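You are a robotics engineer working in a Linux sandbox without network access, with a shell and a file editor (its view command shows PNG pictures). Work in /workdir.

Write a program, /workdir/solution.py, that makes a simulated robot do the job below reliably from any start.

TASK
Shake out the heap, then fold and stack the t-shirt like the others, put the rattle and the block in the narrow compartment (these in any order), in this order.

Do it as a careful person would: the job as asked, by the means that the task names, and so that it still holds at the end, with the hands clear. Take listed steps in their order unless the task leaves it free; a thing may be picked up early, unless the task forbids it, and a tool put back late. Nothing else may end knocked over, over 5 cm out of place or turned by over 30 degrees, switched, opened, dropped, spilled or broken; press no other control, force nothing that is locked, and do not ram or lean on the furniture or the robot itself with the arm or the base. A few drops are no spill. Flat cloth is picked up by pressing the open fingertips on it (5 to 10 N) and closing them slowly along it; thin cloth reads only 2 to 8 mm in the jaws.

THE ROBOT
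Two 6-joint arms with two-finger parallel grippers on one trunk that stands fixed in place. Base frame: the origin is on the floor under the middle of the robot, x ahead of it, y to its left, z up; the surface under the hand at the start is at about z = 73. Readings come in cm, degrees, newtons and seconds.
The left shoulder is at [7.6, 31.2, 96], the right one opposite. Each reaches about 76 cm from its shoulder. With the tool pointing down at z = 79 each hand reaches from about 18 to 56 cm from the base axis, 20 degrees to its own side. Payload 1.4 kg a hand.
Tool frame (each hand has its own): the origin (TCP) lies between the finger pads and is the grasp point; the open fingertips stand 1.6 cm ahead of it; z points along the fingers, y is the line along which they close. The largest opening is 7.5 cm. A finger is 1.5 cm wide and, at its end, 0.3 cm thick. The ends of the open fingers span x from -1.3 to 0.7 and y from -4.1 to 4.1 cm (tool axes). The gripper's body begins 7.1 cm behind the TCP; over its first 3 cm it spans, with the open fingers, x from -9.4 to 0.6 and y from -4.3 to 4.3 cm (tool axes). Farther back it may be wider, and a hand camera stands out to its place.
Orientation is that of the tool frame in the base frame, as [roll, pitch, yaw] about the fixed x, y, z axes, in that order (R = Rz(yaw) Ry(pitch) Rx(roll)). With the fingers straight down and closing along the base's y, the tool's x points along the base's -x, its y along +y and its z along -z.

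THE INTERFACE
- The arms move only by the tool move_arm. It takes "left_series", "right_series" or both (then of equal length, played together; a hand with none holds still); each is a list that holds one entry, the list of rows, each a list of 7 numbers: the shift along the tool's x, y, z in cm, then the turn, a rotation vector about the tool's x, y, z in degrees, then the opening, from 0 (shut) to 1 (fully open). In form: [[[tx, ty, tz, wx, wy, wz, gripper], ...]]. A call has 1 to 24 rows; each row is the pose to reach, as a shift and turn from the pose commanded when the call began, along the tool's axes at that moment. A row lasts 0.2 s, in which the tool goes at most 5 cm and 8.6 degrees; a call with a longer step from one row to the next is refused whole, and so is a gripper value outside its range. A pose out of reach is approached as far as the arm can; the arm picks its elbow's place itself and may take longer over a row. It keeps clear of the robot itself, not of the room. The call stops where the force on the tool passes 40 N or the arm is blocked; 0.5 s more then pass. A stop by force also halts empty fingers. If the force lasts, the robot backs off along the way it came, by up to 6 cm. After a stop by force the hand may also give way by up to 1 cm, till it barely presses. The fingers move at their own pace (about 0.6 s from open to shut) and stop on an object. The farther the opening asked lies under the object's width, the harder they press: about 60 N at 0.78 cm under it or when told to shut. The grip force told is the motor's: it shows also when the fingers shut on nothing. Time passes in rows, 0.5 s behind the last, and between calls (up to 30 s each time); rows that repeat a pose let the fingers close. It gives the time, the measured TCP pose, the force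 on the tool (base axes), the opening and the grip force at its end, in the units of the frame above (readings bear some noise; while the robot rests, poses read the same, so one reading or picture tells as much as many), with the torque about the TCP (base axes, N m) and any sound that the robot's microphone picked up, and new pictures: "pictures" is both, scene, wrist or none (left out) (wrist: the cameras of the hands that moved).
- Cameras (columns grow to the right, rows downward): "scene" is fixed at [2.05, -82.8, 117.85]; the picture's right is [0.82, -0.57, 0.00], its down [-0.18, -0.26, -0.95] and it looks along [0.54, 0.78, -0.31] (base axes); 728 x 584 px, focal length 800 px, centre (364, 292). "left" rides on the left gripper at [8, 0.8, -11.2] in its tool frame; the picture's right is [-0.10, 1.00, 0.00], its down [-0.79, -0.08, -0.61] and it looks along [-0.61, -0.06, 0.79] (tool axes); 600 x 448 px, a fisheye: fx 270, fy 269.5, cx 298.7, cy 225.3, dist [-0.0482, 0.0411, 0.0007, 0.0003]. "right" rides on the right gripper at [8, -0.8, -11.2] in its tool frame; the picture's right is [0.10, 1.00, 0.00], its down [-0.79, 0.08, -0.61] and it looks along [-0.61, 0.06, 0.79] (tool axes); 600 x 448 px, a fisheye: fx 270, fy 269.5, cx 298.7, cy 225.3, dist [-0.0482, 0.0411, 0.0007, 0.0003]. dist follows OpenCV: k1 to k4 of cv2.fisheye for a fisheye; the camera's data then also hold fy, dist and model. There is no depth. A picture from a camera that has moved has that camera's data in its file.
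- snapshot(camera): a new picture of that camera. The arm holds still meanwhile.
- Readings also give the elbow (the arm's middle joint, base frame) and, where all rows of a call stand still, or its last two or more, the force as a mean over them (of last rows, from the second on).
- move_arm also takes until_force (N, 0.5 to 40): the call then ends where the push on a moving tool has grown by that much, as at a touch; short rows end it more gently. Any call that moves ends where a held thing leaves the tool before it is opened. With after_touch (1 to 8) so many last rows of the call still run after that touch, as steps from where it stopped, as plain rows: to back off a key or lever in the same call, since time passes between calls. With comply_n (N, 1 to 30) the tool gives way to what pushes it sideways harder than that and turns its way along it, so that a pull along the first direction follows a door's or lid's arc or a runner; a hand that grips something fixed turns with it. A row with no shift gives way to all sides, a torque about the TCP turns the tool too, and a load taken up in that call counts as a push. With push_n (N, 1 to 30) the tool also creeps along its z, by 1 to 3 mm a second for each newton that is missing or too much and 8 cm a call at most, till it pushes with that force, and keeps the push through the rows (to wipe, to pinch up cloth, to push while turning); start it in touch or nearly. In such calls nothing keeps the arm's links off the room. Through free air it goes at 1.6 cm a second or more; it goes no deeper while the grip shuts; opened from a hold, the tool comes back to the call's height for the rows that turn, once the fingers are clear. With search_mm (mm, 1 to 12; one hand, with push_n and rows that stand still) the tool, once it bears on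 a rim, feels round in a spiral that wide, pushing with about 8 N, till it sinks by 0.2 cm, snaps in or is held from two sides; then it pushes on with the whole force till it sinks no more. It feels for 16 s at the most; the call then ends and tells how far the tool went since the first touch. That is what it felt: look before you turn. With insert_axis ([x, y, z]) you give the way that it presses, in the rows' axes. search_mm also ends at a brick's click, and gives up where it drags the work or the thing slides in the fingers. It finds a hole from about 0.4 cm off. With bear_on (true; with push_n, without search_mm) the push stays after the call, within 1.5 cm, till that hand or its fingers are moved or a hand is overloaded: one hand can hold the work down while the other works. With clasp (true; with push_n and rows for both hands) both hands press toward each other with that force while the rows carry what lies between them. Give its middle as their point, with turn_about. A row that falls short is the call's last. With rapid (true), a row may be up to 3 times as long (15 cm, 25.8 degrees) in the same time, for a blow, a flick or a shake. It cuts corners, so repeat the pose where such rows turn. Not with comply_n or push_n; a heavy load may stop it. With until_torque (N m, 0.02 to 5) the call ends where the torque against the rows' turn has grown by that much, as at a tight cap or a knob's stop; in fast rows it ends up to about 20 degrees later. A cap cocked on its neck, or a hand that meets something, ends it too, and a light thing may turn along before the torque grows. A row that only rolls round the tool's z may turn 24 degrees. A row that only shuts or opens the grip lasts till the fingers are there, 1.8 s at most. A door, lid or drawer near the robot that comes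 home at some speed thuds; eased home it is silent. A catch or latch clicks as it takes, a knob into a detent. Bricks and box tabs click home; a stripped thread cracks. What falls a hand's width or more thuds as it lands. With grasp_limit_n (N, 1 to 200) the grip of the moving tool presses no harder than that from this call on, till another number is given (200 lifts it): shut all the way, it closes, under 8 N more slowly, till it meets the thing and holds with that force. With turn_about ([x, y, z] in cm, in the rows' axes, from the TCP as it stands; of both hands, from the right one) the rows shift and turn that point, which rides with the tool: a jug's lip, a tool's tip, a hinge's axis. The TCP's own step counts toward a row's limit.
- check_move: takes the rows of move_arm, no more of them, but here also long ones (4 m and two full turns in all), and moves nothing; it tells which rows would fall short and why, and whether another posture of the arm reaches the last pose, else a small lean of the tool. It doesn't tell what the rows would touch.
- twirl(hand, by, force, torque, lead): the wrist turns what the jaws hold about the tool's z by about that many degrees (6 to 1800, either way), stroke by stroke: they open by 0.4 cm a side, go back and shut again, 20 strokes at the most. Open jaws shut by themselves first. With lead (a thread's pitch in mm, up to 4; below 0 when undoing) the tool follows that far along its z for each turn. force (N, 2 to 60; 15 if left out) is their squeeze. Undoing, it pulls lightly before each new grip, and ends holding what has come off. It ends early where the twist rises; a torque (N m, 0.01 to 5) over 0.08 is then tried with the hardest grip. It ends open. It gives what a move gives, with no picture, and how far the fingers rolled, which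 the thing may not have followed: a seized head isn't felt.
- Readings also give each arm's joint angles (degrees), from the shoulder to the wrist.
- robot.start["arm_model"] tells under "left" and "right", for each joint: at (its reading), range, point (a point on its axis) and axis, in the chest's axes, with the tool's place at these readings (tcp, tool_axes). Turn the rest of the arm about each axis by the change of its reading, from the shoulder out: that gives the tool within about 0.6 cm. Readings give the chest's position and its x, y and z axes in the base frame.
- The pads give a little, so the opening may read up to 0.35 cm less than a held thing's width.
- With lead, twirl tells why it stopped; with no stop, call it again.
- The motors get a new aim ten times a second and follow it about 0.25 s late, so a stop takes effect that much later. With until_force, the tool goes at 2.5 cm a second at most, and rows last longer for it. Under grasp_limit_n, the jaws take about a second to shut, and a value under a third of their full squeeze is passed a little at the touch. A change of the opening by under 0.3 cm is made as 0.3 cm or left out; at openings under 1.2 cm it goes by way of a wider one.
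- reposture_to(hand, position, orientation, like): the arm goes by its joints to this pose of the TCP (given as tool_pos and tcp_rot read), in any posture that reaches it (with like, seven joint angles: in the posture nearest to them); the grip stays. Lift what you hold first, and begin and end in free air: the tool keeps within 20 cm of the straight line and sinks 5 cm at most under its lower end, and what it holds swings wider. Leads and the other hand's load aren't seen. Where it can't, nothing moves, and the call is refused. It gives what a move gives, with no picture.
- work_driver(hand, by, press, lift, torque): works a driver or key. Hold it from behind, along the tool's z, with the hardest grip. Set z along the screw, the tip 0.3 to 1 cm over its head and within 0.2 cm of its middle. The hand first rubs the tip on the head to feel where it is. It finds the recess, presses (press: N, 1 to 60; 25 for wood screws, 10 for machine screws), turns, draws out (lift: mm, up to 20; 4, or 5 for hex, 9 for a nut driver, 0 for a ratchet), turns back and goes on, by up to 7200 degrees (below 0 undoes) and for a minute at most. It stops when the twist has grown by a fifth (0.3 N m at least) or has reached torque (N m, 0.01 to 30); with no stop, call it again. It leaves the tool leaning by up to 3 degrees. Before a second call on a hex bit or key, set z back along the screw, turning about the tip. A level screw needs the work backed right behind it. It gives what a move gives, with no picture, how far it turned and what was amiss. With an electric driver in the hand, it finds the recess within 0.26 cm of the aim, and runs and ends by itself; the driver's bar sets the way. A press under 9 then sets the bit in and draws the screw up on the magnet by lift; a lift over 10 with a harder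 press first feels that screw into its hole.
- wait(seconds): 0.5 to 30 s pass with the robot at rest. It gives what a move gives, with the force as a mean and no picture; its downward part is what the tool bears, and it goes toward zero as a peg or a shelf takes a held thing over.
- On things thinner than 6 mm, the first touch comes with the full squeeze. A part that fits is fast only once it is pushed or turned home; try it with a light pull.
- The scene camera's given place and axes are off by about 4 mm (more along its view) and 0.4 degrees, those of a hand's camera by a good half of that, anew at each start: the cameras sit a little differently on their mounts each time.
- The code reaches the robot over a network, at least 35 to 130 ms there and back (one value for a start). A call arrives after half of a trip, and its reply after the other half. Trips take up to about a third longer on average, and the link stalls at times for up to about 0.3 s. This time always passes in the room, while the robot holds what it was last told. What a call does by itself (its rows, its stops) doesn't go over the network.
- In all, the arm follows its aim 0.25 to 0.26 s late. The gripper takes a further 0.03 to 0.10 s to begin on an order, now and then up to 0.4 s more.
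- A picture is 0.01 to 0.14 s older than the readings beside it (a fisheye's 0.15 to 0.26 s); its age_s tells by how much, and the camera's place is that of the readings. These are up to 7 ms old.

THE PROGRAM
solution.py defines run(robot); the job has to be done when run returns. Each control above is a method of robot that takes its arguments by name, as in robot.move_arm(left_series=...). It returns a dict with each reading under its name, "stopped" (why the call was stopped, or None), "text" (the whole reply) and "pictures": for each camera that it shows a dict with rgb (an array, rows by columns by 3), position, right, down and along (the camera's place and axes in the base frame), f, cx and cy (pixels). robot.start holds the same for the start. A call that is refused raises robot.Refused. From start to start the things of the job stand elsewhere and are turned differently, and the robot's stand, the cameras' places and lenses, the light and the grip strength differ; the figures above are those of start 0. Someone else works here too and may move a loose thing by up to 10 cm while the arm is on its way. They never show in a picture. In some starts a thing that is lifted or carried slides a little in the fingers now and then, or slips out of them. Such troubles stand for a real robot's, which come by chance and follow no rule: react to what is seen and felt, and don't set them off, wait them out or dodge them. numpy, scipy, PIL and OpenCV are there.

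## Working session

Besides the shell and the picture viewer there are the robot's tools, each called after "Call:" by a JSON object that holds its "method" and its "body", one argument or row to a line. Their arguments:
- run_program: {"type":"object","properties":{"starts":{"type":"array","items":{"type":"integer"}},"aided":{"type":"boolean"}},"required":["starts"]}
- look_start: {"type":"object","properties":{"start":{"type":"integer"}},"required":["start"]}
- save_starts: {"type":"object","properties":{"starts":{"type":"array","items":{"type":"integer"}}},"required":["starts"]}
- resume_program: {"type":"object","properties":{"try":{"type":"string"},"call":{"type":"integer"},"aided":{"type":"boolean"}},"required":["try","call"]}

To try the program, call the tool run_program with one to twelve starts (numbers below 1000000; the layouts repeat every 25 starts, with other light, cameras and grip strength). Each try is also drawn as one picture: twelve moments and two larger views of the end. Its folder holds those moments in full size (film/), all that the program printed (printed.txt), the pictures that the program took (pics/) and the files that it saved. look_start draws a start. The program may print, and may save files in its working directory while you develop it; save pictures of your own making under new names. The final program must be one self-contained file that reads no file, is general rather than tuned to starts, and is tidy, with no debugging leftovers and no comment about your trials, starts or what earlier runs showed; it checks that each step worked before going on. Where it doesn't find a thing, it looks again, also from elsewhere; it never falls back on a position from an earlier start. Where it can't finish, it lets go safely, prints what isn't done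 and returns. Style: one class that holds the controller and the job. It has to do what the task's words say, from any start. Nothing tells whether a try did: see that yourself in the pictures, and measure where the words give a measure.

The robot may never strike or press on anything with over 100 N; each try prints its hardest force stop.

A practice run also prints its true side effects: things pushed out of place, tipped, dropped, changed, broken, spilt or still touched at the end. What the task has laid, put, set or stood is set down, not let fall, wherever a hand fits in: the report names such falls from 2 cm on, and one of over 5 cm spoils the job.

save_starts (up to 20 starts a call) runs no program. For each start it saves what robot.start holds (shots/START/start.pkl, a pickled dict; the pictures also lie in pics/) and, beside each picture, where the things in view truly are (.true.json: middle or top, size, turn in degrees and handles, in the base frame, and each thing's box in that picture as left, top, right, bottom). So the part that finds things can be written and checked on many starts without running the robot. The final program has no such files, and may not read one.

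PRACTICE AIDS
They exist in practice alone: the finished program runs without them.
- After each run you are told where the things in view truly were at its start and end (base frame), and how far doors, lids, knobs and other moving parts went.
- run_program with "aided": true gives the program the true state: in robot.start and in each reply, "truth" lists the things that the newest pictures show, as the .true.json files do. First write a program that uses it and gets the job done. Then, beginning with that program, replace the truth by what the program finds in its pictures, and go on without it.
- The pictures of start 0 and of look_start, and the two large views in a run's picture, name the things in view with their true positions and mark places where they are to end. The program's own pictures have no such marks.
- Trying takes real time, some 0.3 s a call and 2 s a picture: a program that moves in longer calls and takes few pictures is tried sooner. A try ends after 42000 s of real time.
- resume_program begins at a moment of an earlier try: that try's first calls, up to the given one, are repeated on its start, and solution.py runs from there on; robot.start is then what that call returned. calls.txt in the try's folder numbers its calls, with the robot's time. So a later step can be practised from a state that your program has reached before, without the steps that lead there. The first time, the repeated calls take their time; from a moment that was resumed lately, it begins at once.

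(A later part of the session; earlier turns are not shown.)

View /tmp/v.png

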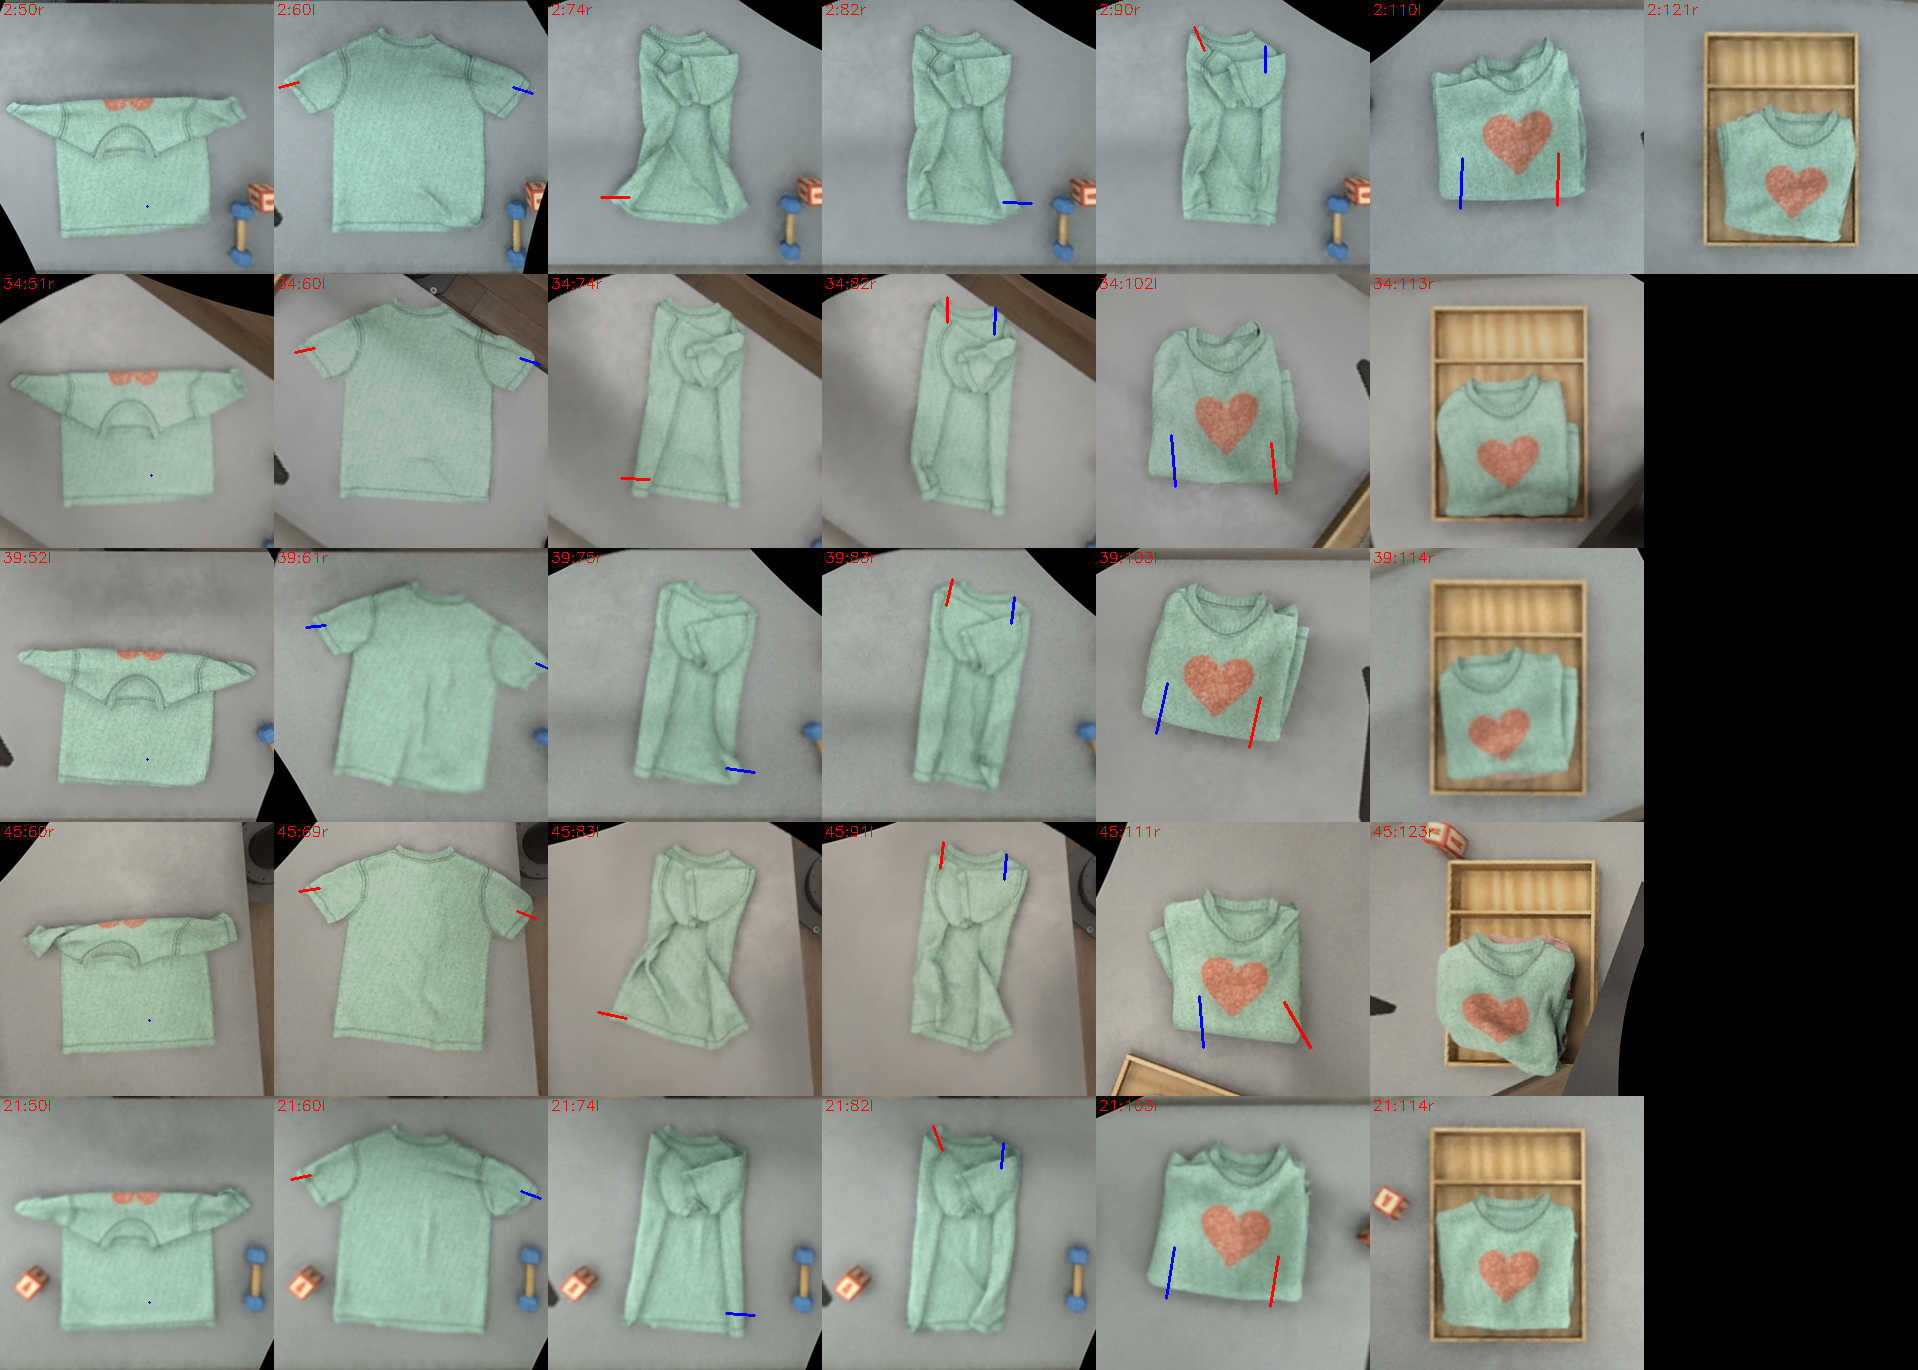

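```bash
cd /workdir/dev; wc -l s/*.py; cat s/p1.py
```

```text
  533 s/p1.py
  265 s/p2.py
  570 s/p3.py
 1368 total
"""Shake out, fold and stack a baby t-shirt, then put a rattle and a block in the tray.

Lengths are in cm and angles in degrees, in the base frame. A hand's pose is the
point between its fingertips together with the rotation matrix of its tool frame.
"""
from contextlib import suppress
from types import SimpleNamespace

import cv2
import numpy as np
from scipy.optimize import least_squares
from scipy.spatial.transform import Rotation

HANDS = ("left", "right")
SIDE = {"left": 1, "right": -1}
OTHER = {"left": "right", "right": "left"}
UP = np.array([0, 0, 1.0])
FAR = 999 * UP
DOWN = np.diag([-1.0, 1.0, -1.0])

# The robot. Points on a hand are given in tool axes, from its fingertips.
ROOT = {hand: np.array([6.0, 30.0 * SIDE[hand], 96.0]) for hand in HANDS}
JOINT_LOW = np.array([-145.0, -85, 5, -85, -84, -115])
JOINT_HIGH = np.array([145.0, 115, 170, 85, 84, 115])
TCP = np.array([0.3, 0, -1.6])
WRIST = np.array([-4.1, 0, -18.23])
HAND_BALLS = np.array([[-8.1, 2.5, -8.9], [-8.1, -2.5, -8.9], [-4.1, 3.2, -10.6], [-4.1, -3.2, -10.6],
                       [-4.1, 0, -14.1], [-4.1, 0, -18.6], [8.8, 0, -13.4]])
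BALL_RADII = np.array([1.3, 1.3, 2.2, 2.2, 3.2, 3.5, 1.5, 3.7, 4.5, 5, 5, 5, 5])
BEAM = (np.array([4.0, 0, 83]), np.eye(3), np.array([12.0, 44, 3]))
BEAM_OUTLINE = (BEAM[0], np.array([1.0, 0, 0]), 2 * BEAM[2])
JAWS = 7.5
NO_ROOM = 450

# The things. Flat sizes are (depth away from the robot, width).
TABLE_Z, RIM_Z, PILE_Z = 73.0, 75.6, 77.4
TABLE_SIZE = np.array([52.0, 120.0])
TRAY_SIZE = np.array([34.5, 25.0])
PILE_SIZE = np.array([19.9, 18.0])
PILE_IN_TRAY, COMPARTMENT_IN_TRAY = -4.9, 12.9
MIDDLE_Z = {"rattle": 74.6, "block": 74.9, "heap": 75.0, "pile": PILE_Z}
TOYS = ("rattle", "block")
TOY_SIZE = {"rattle": np.array([11.4, 3.8, 3.3]), "block": np.array([3.8, 3.8, 3.8])}
TOY_OPENING = {"rattle": 0.55, "block": 0.9}
TOY_IN_COMPARTMENT = {"rattle": 3.9, "block": -6.4}
HALF_SHIRT = np.array([(4.8, 0), (14.6, 0), (14.6, 8), (14.6, 16), (20, 22.8), (23, 29), (13, 35), (4.8, 38.5)])
SHIRT = np.vstack([HALF_SHIRT, HALF_SHIRT[::-1] * [-1, 1]])
SLEEVE_RISE, ARC = 2.0, 12

# The plan view on which pictures are measured.
CELLS_PER_CM = 4
GRID = np.stack(np.meshgrid(np.arange(-40, 120, 1 / CELLS_PER_CM), np.arange(-120, 100, 1 / CELLS_PER_CM),
                            [0], indexing="ij"), -1)[:, :, 0].astype(np.float32)


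def unit(v):
    return v / (np.linalg.norm(v, axis=-1, keepdims=True) + 1e-12)


def length(v):
    """Horizontal length."""
    return np.hypot(v[..., 0], v[..., 1])


def azimuth(v):
    return np.degrees(np.arctan2(v[..., 1], v[..., 0]))


def toward(angle):
    """Horizontal unit vector with this azimuth."""
    angle = np.radians(angle)
    return np.stack([np.cos(angle), np.sin(angle), 0 * angle], -1)


def left_of(v):
    return np.cross(UP, v)


def at(point, z):
    """The same point at another height."""
    return point * np.array([1, 1, 0]) + z * UP


def wrap(angle, period=360):
    return (angle + period / 2) % period - period / 2


def turn(axes, *angles):
    """Rotation matrices for turns about fixed axes, one after the other."""
    angles = np.stack(np.broadcast_arrays(*angles), -1)
    turns = Rotation.from_euler(axes, angles.reshape(-1, len(axes)), degrees=True)
    return turns.as_matrix().reshape(*angles.shape[:-1], 3, 3)


def about(vector):
    return Rotation.from_rotvec(vector, degrees=True).as_matrix()


def rotation_vector(matrix):
    return Rotation.from_matrix(matrix).as_rotvec(degrees=True)


def tool(yaw, lean, spin=0):
    """Fingers down, spun about themselves, then leaning toward the azimuth yaw."""
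    return turn("zyz", spin, -np.asarray(lean), yaw) @ DOWN


def combinations(*choices):
    return [axis.ravel() for axis in np.meshgrid(*choices, indexing="ij")]


def spot(frame, right, ahead, z=TABLE_Z):
    """A point given in a flat frame, which is a pair of origin and direction ahead."""
    origin, along = frame
    return at(origin + np.asarray(ahead)[..., None] * along - np.asarray(right)[..., None] * left_of(along), z)


def within(frame, points):
    """How far points lie to the right and ahead in a flat frame."""
    origin, along = frame
    return (origin - points) @ left_of(along), (points - origin) @ along


def ring(middle, radius):
    return middle + radius * toward(np.arange(0, 360, 45))


def corners(middle, along, size):
    """Corners of a flat rectangle, in order round it."""
    return np.array([middle + (along * i * size[0] + left_of(along) * j * size[1]) / 2
                     for i, j in ((1, 1), (1, -1), (-1, -1), (-1, 1))])


def outside(points, middle, along, size):
    """How far points lie outside a flat rectangle; negative inside it."""
    x = np.abs(((points - middle) * along).sum(-1)) - size[0] / 2
    y = np.abs(((points - middle) * left_of(along)).sum(-1)) - size[1] / 2
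    return np.hypot(np.maximum(x, 0), np.maximum(y, 0)) + np.minimum(np.maximum(x, y), 0)


def farthest(points, direction, band=0.5):
    """The middle of a shape's outermost end in a direction."""
    direction = unit(direction)
    reach = points @ direction
    middle = points[reach > reach.max() - band].mean(0)
    return middle + direction * (reach.max() - middle @ direction)


def strain(margins):
    """A cost that grows fast as any of the margins, in cm, runs out."""
    return np.exp(-np.array(margins) / 2).sum(0)


def hover(tips, rots):
    """Where a hand waits before a grip, with the thing in its camera's view."""
    return tips - 6 * rots[..., 2] + 4 * UP


def forward(q):
    """Pose of an ideal arm's hand, from the arm's root."""
    q2, q3, q4 = np.radians(np.cumsum(q[1:4]) - [0, 90, 180])
    out = 2 + 26.4 * np.sin(q2) + 24.5 * np.cos(q3) + 6 * np.sin(q3) - 7.4 * np.sin(q4)
    up = 26.4 * np.cos(q2) - 24.5 * np.sin(q3) + 6 * np.cos(q3) - 7.4 * np.cos(q4)
    rot = turn("yz", np.degrees(q4), q[0]) @ turn("zx", q[5], q[4]) @ DOWN
    return toward(q[0]) * out + UP * up - rot @ WRIST, rot


def inverse(tips, rots):
    """Joint angles of an ideal arm for a stack of poses, and whether the arm is long enough."""
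    wrist = tips + rots @ WRIST
    yaw = np.arctan2(wrist[:, 1], wrist[:, 0])
    c, s, m = np.cos(yaw)[:, None], np.sin(yaw)[:, None], rots @ DOWN
    out, side, up = c * m[:, 0] + s * m[:, 1], c * m[:, 1] - s * m[:, 0], m[:, 2]
    pitch = np.arctan2(out[:, 2], up[:, 2])
    roll, spin = np.arcsin(np.clip(-side[:, 2], -1, 1)), np.arctan2(side[:, 0], side[:, 1])
    r, z = length(wrist) - 2 + 7.4 * np.sin(pitch), wrist[:, 2] + 7.4 * np.cos(pitch)
    upper, lower = 26.4, np.hypot(24.5, 6)
    stretch = (r * r + z * z - upper ** 2 - lower ** 2) / (2 * upper * lower)
    bend = np.arccos(np.clip(stretch, -1, 1))
    q2 = np.arctan2(r, z) - np.arctan2(lower * np.sin(bend), upper + lower * np.cos(bend))
    q3 = bend + np.arctan2(6, 24.5)
    q = np.degrees(np.stack([yaw, q2, q3, wrap(pitch - q2 - q3 + np.pi, 2 * np.pi), roll, spin], 1))
    return q, (np.abs(stretch) < 0.975) & (length(wrist) > 11)


def sag(q):
    """How far the joints give under the arm's weight, which their readings don't show."""
    q = np.radians(q.T)
    return np.array([0 * q[0], 0.7 * np.sin(q[1]), 0 * q[2], np.sin(q[1] + q[2] + q[3]),
                     -0.6 * np.sin(q[4]), 0 * q[5]]).T


def arm_balls(tips, rots, q):
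    """Middles of the balls that cover a hand and its forearm, from the arm's root."""
    out, q2 = toward(q[:, 0]), np.radians(q[:, 1:2])
    pitch = np.radians(q[:, 1:4].sum(1, keepdims=True) - 180)
    wrist = tips + rots @ WRIST
    joint = wrist + 7.4 * (np.sin(pitch) * out + np.cos(pitch) * UP)
    motor = wrist + 5.3 * (np.cos(pitch) * out - np.sin(pitch) * UP)
    elbow = (2 + 26.4 * np.sin(q2)) * out + 26.4 * np.cos(q2) * UP
    hand = np.atleast_2d(tips)[:, None] + HAND_BALLS @ rots.transpose(0, 2, 1)
    arm = np.stack([motor, joint, (2 * joint + elbow) / 3, (joint + 2 * elbow) / 3, elbow, 0.6 * elbow], 1)
    return np.concatenate([hand, arm], 1)


def arms_gap(balls, others):
    """The least gap between two arms' balls."""
    squares = ((balls ** 2).sum(-1)[..., None] + (others ** 2).sum(-1)[..., None, :]
               - 2 * balls @ np.swapaxes(others, -1, -2))
    return (np.sqrt(np.abs(squares)) - BALL_RADII[:, None] - BALL_RADII).min((-2, -1))


def lens(picture, angle):
    """Distance from a picture's centre, in focal lengths, at which a ray at this angle (rad) lands."""
    if "dist" not in picture:
        return np.tan(np.minimum(angle, 1.4))
    return angle * np.polyval([*picture["dist"][::-1], 1], angle * angle)


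def to_pixels(picture, rays):
    off = length(rays) + 1e-9
    scale = picture["f"] * lens(picture, np.arctan2(off, rays[..., 2])) / off
    return (rays[..., :2] * scale[..., None] + [picture["cx"], picture["cy"]]).astype(np.float32)


def to_rays(picture, pixels):
    off = (pixels - np.array([picture["cx"], picture["cy"]])) / picture["f"]
    angles = np.linspace(0, 1.4, 200)
    angle = np.interp(length(off), lens(picture, angles), angles)[..., None]
    return np.concatenate([unit(off) * np.sin(angle), np.cos(angle)], -1)


def commonest(values, low, high):
    counts, edges = np.histogram(values, 60, (low, high))
    return edges[np.convolve(counts, np.hanning(9), "same").argmax():][:2].mean()


def morph(mask, operation, radius):
    disc = cv2.getStructuringElement(cv2.MORPH_ELLIPSE, (2 * radius + 1,) * 2)
    return cv2.morphologyEx(mask.astype(np.uint8), operation, disc) > 0


def outlines(mask):
    """The outlines of a mask's patches, the largest first."""
    found = cv2.findContours(mask.astype(np.uint8), cv2.RETR_EXTERNAL, cv2.CHAIN_APPROX_NONE)[0]
    return [outline[:, 0] for outline in sorted(found, key=cv2.contourArea, reverse=True)]


def filled(shape, patches):
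    return cv2.drawContours(np.zeros(shape, np.uint8), patches, -1, 1, -1) > 0


def grown(seeds, mask):
    """The patches of a mask that hold a seed."""
    labels = cv2.connectedComponents(mask.astype(np.uint8))[1]
    return mask & np.isin(labels, labels[seeds & mask])


def centroid(outline):
    """Middle and area of a flat outline."""
    moments = cv2.moments(outline[:, :2].astype(np.float32))
    area = moments["m00"] + 1e-9
    return np.array([moments["m10"] / area, moments["m01"] / area, outline[0, 2]]), area


def fit_rectangle(evidence, size, around, angles):
    """Middle and direction of the rectangle, near a point, across whose edges evidence falls off most."""
    steps = np.arange(-0.85 * max(size), 0.85 * max(size), 1 / CELLS_PER_CM)
    near = np.hypot(steps, steps[:, None]) < 0.3 * max(size)
    fits = []
    for angle in angles:
        along, across = toward(angle), toward(angle + 90)
        first = (around + steps[0] * (along + across) - GRID[0, 0]) * CELLS_PER_CM
        turned = cv2.warpAffine(evidence.astype(np.float32), np.c_[across, along, first][1::-1],
                                (len(steps),) * 2, flags=cv2.INTER_LINEAR | cv2.WARP_INVERSE_MAP)
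        inner, exact, outer = (cv2.boxFilter(turned, -1, [int(side * CELLS_PER_CM) | 1 for side in size[::-1] + more],
                                             normalize=False, borderType=cv2.BORDER_CONSTANT) for more in (-6, 0, 6))
        score = cv2.GaussianBlur(2.05 * exact - inner - outer, (0, 0), 2) * near
        i, j = np.unravel_index(score.argmax(), score.shape)
        fits.append((score[i, j], at(around, 0) + steps[i] * along + steps[j] * across, along))
    return max(fits, key=lambda fit: fit[0])[1:]


class GiftPacker:
    """The controller and the job. A step that finds it has failed raises RuntimeError."""

    def __init__(self, robot):
        self.robot = robot
        self.troubles = RuntimeError, robot.Refused
        self.reading = robot.start
        self.aim = {hand: self.read_pose(hand) for hand in HANDS}
        self.opening = {hand: min(1.0, self.width(hand) / JAWS) for hand in HANDS}
        self.joint_error = {hand: np.zeros(6) for hand in HANDS}
        self.root = dict(ROOT)
        self.mount = {hand: self.camera_mount(hand) for hand in HANDS}
        self.table = None
        self.tray = None
        self.home = None
        self.toys = {}
        self.stacked = False
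        self.deviations = turn("zxy", *combinations(range(-90, 91, 15), range(-45, 46, 15), range(-98, 43, 7)))

    # ---- The arms ----

    def read_pose(self, hand):
        rot = turn("xyz", *self.reading[hand + "_tcp_rot"])
        return self.reading[hand + "_tool_pos"] - rot @ TCP, rot

    def width(self, hand):
        return self.reading[hand + "_grip_width"]

    def joints(self, hand, measured=False):
        tip, rot = self.read_pose(hand) if measured else self.aim[hand]
        return inverse(tip - ROOT[hand], rot[None])[0][0]

    def pose(self, hand, q=None):
        """Where a hand truly is at these joint readings (by default, the commanded ones)."""
        q = self.joints(hand) if q is None else q
        tip, rot = forward(q + self.joint_error[hand] + sag(q))
        return tip + self.root[hand], rot

    def measured(self, hand):
        return self.pose(hand, self.joints(hand, measured=True))[0]

    def room(self, hand, tips, rots):
        """For a stack of true poses: joint readings, the arm's balls, and their clearance."""
        true_q, reached = inverse(tips - self.root[hand], rots)
        q = true_q - self.joint_error[hand] - sag(true_q)
        balls = self.root[hand] + arm_balls(tips - self.root[hand], rots, true_q)
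        gap = balls[..., 2] - TABLE_Z - 0.5
        boxes = [(*BEAM, 3.8)]
        if self.table is not None:
            gap = np.minimum(gap, self.from_wall(balls) - 1.0)
        if self.tray is not None:
            axes = turn("z", azimuth(self.tray[1]))
            boxes += [(spot(self.tray, 0, 0), axes, [*TRAY_SIZE / 2, 3.5], 0.7),
                      (spot(self.tray, 0, PILE_IN_TRAY), axes, [*PILE_SIZE / 2, 4.5 + 3.5 * self.stacked], 0.7)]
        boxes += [(middle, turn("z", azimuth(along)), TOY_SIZE[name] / 2, 0.7) for name, (middle, along) in self.toys.items()]
        for middle, axes, half, margin in boxes:
            beyond = np.maximum(np.abs((balls - middle) @ axes) - half, 0)
            gap = np.minimum(gap, np.linalg.norm(beyond, axis=2) - margin)
        reached &= np.all((q >= JOINT_LOW) & (q <= JOINT_HIGH), 1)
        return q, balls, np.where(reached, (gap - BALL_RADII).min(1), -99.0)

    def from_wall(self, points):
        return (self.table[0] - points) @ self.table[1] + TABLE_SIZE[0] / 2

    def balls(self, hand):
        tip, rot = self.pose(hand)
        return self.room(hand, tip, rot[None])[1][0]

    def postures(self, hand, poses, others):
        """Joint readings and balls along poses, whose rotations may bend to stay in reach and clear."""
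        last, total, trail = self.joints(hand)[None], np.zeros(1), []
        for (tip, rot), other in zip(poses, others):
            heading = turn("z", azimuth(tip - ROOT[hand]))
            rots = heading @ self.deviations @ (heading.T @ rot)
            q, balls, gap = self.room(hand, tip, rots)
            if gap.max() < -1.5:
                raise RuntimeError(f"the {hand} arm has no room at {np.round(tip)}")
            off = 3 - np.einsum("nij,ij->n", rots, rot)
            cost = off + 100 * np.minimum(gap, 0) ** 2 + np.minimum(arms_gap(balls, other) - 4, 0) ** 2 * 5
            if len(trail) == len(poses) - 1:
                cost += 20 * off + 20 * (off > 1e-6)
            best = np.argsort(cost)[:200]
            moves = total + 4 * (np.radians(q[best, None] - last) ** 2).sum(2)
            trail.append((q[best], balls[best], moves.argmin(1)))
            last, total = q[best], moves.min(1) + cost[best]
        choice, chosen = total.argmin(), []
        for q, balls, before in reversed(trail):
            chosen.insert(0, (q[choice], balls[choice]))
            choice = before[choice]
        return [np.array(column) for column in zip(*chosen)]

    def send(self, rows, **options):
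        """Command each hand's list of poses, as they are read. Returns whether all were reached."""
        count = len(next(iter(rows.values())))
        for first in range(0, count, 24):
            series = {}
            for hand, poses in rows.items():
                tip0, rot0 = self.aim[hand]
                series[hand + "_series"] = [[
                    np.r_[rot0.T @ (tip + rot @ TCP - tip0) - TCP, rotation_vector(rot0.T @ rot),
                          self.opening[hand]].tolist() for tip, rot in poses[first:first + 24]]]
            self.reading = self.robot.move_arm(**series, **options)
            cut = self.reading["stopped"] or any("out of reach" in key for key in self.reading)
            for hand, poses in rows.items():
                self.aim[hand] = self.read_pose(hand) if cut else poses[first:first + 24][-1]
            if self.reading["stopped"]:
                raise RuntimeError(f"a move was stopped: {self.reading['stopped']}")
            if cut:
                return False
        return True

    def drive(self, courses, step, swivel=8.0):
        """Go through joint readings, by at most step cm and swivel degrees a row."""
        courses = {hand: np.vstack([self.joints(hand), q]) for hand, q in courses.items()}
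        marks = np.arange(len(next(iter(courses.values()))))

        def poses(hand, times):
            between = np.array([np.interp(times, marks, joint) for joint in courses[hand].T]).T
            return [(ROOT[hand] + tip, rot) for tip, rot in map(forward, between)]

        times, need = np.linspace(0, marks[-1], 6 * marks[-1] + 1), 1e-6
        for hand in courses:
            tips, rots = map(np.array, zip(*poses(hand, times)))
            swivels = rotation_vector(rots[1:] @ rots[:-1].transpose(0, 2, 1))
            need = np.maximum(need, np.linalg.norm([np.diff(tips, axis=0) / step, swivels / swivel], axis=2).max(0))
        rows = np.r_[0, np.cumsum(need)]
        times = np.interp(np.linspace(0, rows[-1], int(np.ceil(rows[-1])) + 1)[1:], rows, times)
        if not self.send({hand: poses(hand, times) for hand in courses}):
            if swivel < 3:
                raise RuntimeError("an arm could not follow its way")
            nearest = sum(np.abs(q - self.joints(hand)).sum(1) for hand, q in courses.items()).argmin()
            self.drive({hand: q[min(nearest + 1, marks[-1]):] for hand, q in courses.items()}, step * 0.6, swivel * 0.6)

    def trace(self, stations, step=4.5):
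        """Move in straight lines through stations, each a dict of the hands' true poses."""
        last = {hand: self.pose(hand) for hand in stations[0]}
        dense = {hand: [] for hand in last}
        for station in stations:
            changes = {hand: (tip - last[hand][0], rotation_vector(rot @ last[hand][1].T))
                       for hand, (tip, rot) in station.items()}
            count = 1 + int(max(np.linalg.norm([shift / 7, swivel / 25], axis=1).max()
                                for shift, swivel in changes.values()))
            for hand, (shift, swivel) in changes.items():
                dense[hand] += [(self.within_reach(hand, last[hand][0] + shift * t), about(swivel * t) @ last[hand][1])
                                for t in np.arange(1, count + 1) / count]
            last = station
        order = sorted(dense, key=lambda hand: -max(length(tip - ROOT[hand]) for tip, _ in dense[hand]))
        others = [self.balls(OTHER[order[0]]) + FAR * (len(order) - 1)] * len(dense[order[0]])
        courses = {}
        for hand in order + order[:len(order) - 1]:
            courses[hand], others = self.postures(hand, dense[hand], others)
        self.drive(courses, step)

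    def within_reach(self, hand, tip, margin=2):
        """The nearest point that the hand gets to, with a margin to the wall."""
        if self.table is not None:
            tip = tip - self.table[1] * max(0, margin - self.from_wall(tip))
        out = at(tip - self.root[hand], 0)
        return tip - unit(out) * max(0, length(out) - np.interp(tip[2], [74, 90, 105, 115], [72.5, 76, 76, 73.5]))

    def ground(self, point, radius=0):
        """Height of the table, or of the pile if that lies within a radius of the point."""
        if self.tray is None or outside(point, *self.pile(), PILE_SIZE) > radius:
            return TABLE_Z
        return PILE_Z + 3 * self.stacked

    def pile(self):
        return spot(self.tray, 0, PILE_IN_TRAY), self.tray[1]

    def travel(self, goals, height=91):
        """Go to poses in free air, joint by joint and over what lies between; where arms cross, one leads."""
        ends = {hand: (self.joints(hand), self.postures(hand, [goal], [self.balls(hand) + FAR])[0][0])
                for hand, goal in goals.items()}
        count = 1 + int(max(np.abs(b - a).max() for a, b in ends.values()) / 18)
        for lead in (0, 0.9, -0.9, 0):
            stations = [{} for _ in range(count)]
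            for hand, (a, b) in ends.items():
                start, end = self.pose(hand, a)[0], self.pose(hand, b)[0]
                clear = min(height, min(start[2], end[2]) + length(end - start))
                for station, t in zip(stations, np.arange(1, count + 1) / count):
                    tip, rot = self.pose(hand, a + (b - a) * (t + lead * SIDE[hand] * t * (1 - t)))
                    if t < 1:
                        tip = self.within_reach(hand, at(tip, max(tip[2], clear, self.ground(tip, 12) + 5)), 8)
                    station[hand] = tip, rot
            gaps = [arms_gap(*(self.room(hand, tip, rot[None])[1][0] for hand, (tip, rot) in station.items()))
                    for station in stations if len(station) == 2]
            if not gaps or min(gaps) >= min(7, gaps[0], gaps[-1]):
                break
        self.trace(stations)

    def reach(self, goals):
        """Travel to goals, with a hand that has none out of the way."""
        idle = [hand for hand in HANDS
                if hand not in goals and np.linalg.norm(self.pose(hand)[0] - self.rest(hand)[0]) > 5]
        if goals or idle:
            self.travel({**goals, **{hand: self.rest(hand) for hand in idle}})

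    @staticmethod
    def rest(hand):
        return ROOT[hand] + 22 * toward(25 * SIDE[hand]) + 7 * UP, tool(25 * SIDE[hand], 20)

    def shift(self, hands, *offsets, step=4.0):
        """Move hands through offsets from where they are, as far as possible without turning them."""
        poses = {hand: self.pose(hand) for hand in hands}
        self.trace([{hand: (tip + offset, rot) for hand, (tip, rot) in poses.items()} for offset in offsets], step)

    def jaws(self, hands, opening):
        self.opening.update({hand: opening for hand in hands})
        self.send({hand: [self.aim[hand]] for hand in hands})

    def settle(self, tips):
        """Make up for the soft joints, so that the fingertips rest where they should."""
        self.trace([{hand: (self.pose(hand)[0] + np.clip(tip - self.measured(hand), -1.2, 1.2), self.pose(hand)[1])
                     for hand, tip in tips.items()}])

    def crowding(self, hand, points, rots):
        """For each rotation, a cost that rises with a twisted wrist and with lack of room at the points."""
        rooms = [self.room(hand, point, rots) for point in points]
        return 0.1 * np.abs(rooms[0][0][:, 5]) - 100 * np.minimum(np.min([gap for _, _, gap in rooms], 0), 0)

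    def choose(self, options):
        """Given each hand's (points, rotations, costs), the best rotations with the arms apart, and their cost."""
        costs, rots, balls = [], [], []
        for hand, (points, candidates, cost) in options.items():
            cost = cost + self.crowding(hand, points, candidates)
            best = np.argsort(cost)[np.unique(np.geomspace(1, max(1, np.sum(cost < 400)), 200).astype(int)) - 1]
            costs.append(cost[best])
            rots.append(candidates[best])
            balls.append([self.room(hand, point, candidates[best])[1] for point in points])
        total = costs[0]
        if len(options) == 2:
            gap = np.min([arms_gap(mine[:, None], other) for mine, other in zip(*balls)], 0)
            total = costs[0][:, None] + costs[1] + 30 * np.maximum(4 - gap, 0)
        chosen = np.unravel_index(total.argmin(), total.shape)
        return {hand: candidates[i] for hand, candidates, i in zip(options, rots, chosen)}, total.min()

    def bent(self, hand, points, rot, hinge):
        """Options for a hand that holds cloth: near a rotation, turning about the hinge rather than twisting it."""
        heading = turn("z", azimuth(points[0] - ROOT[hand]))
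        turns = heading @ self.deviations @ heading.T
        twist = np.degrees(np.arccos(np.clip(turns @ hinge @ hinge, -1, 1)))
        return points, turns @ rot, twist ** 2 / 50 + 0.3 * np.linalg.norm(rotation_vector(turns), axis=1)

    @staticmethod
    def level(point, closing, slack, lean):
        """Options for a hand whose jaws are to close level, about along the azimuth closing."""
        side, off, leans = combinations((90, -90), range(-slack, slack + 1, 5), range(-30, 43, 4))
        cost = 0.5 * np.abs(leans - lean) + 60 * (off / max(slack, 1)) ** 2
        return [point, point + 7 * UP], tool(closing + side + off, leans), cost
```

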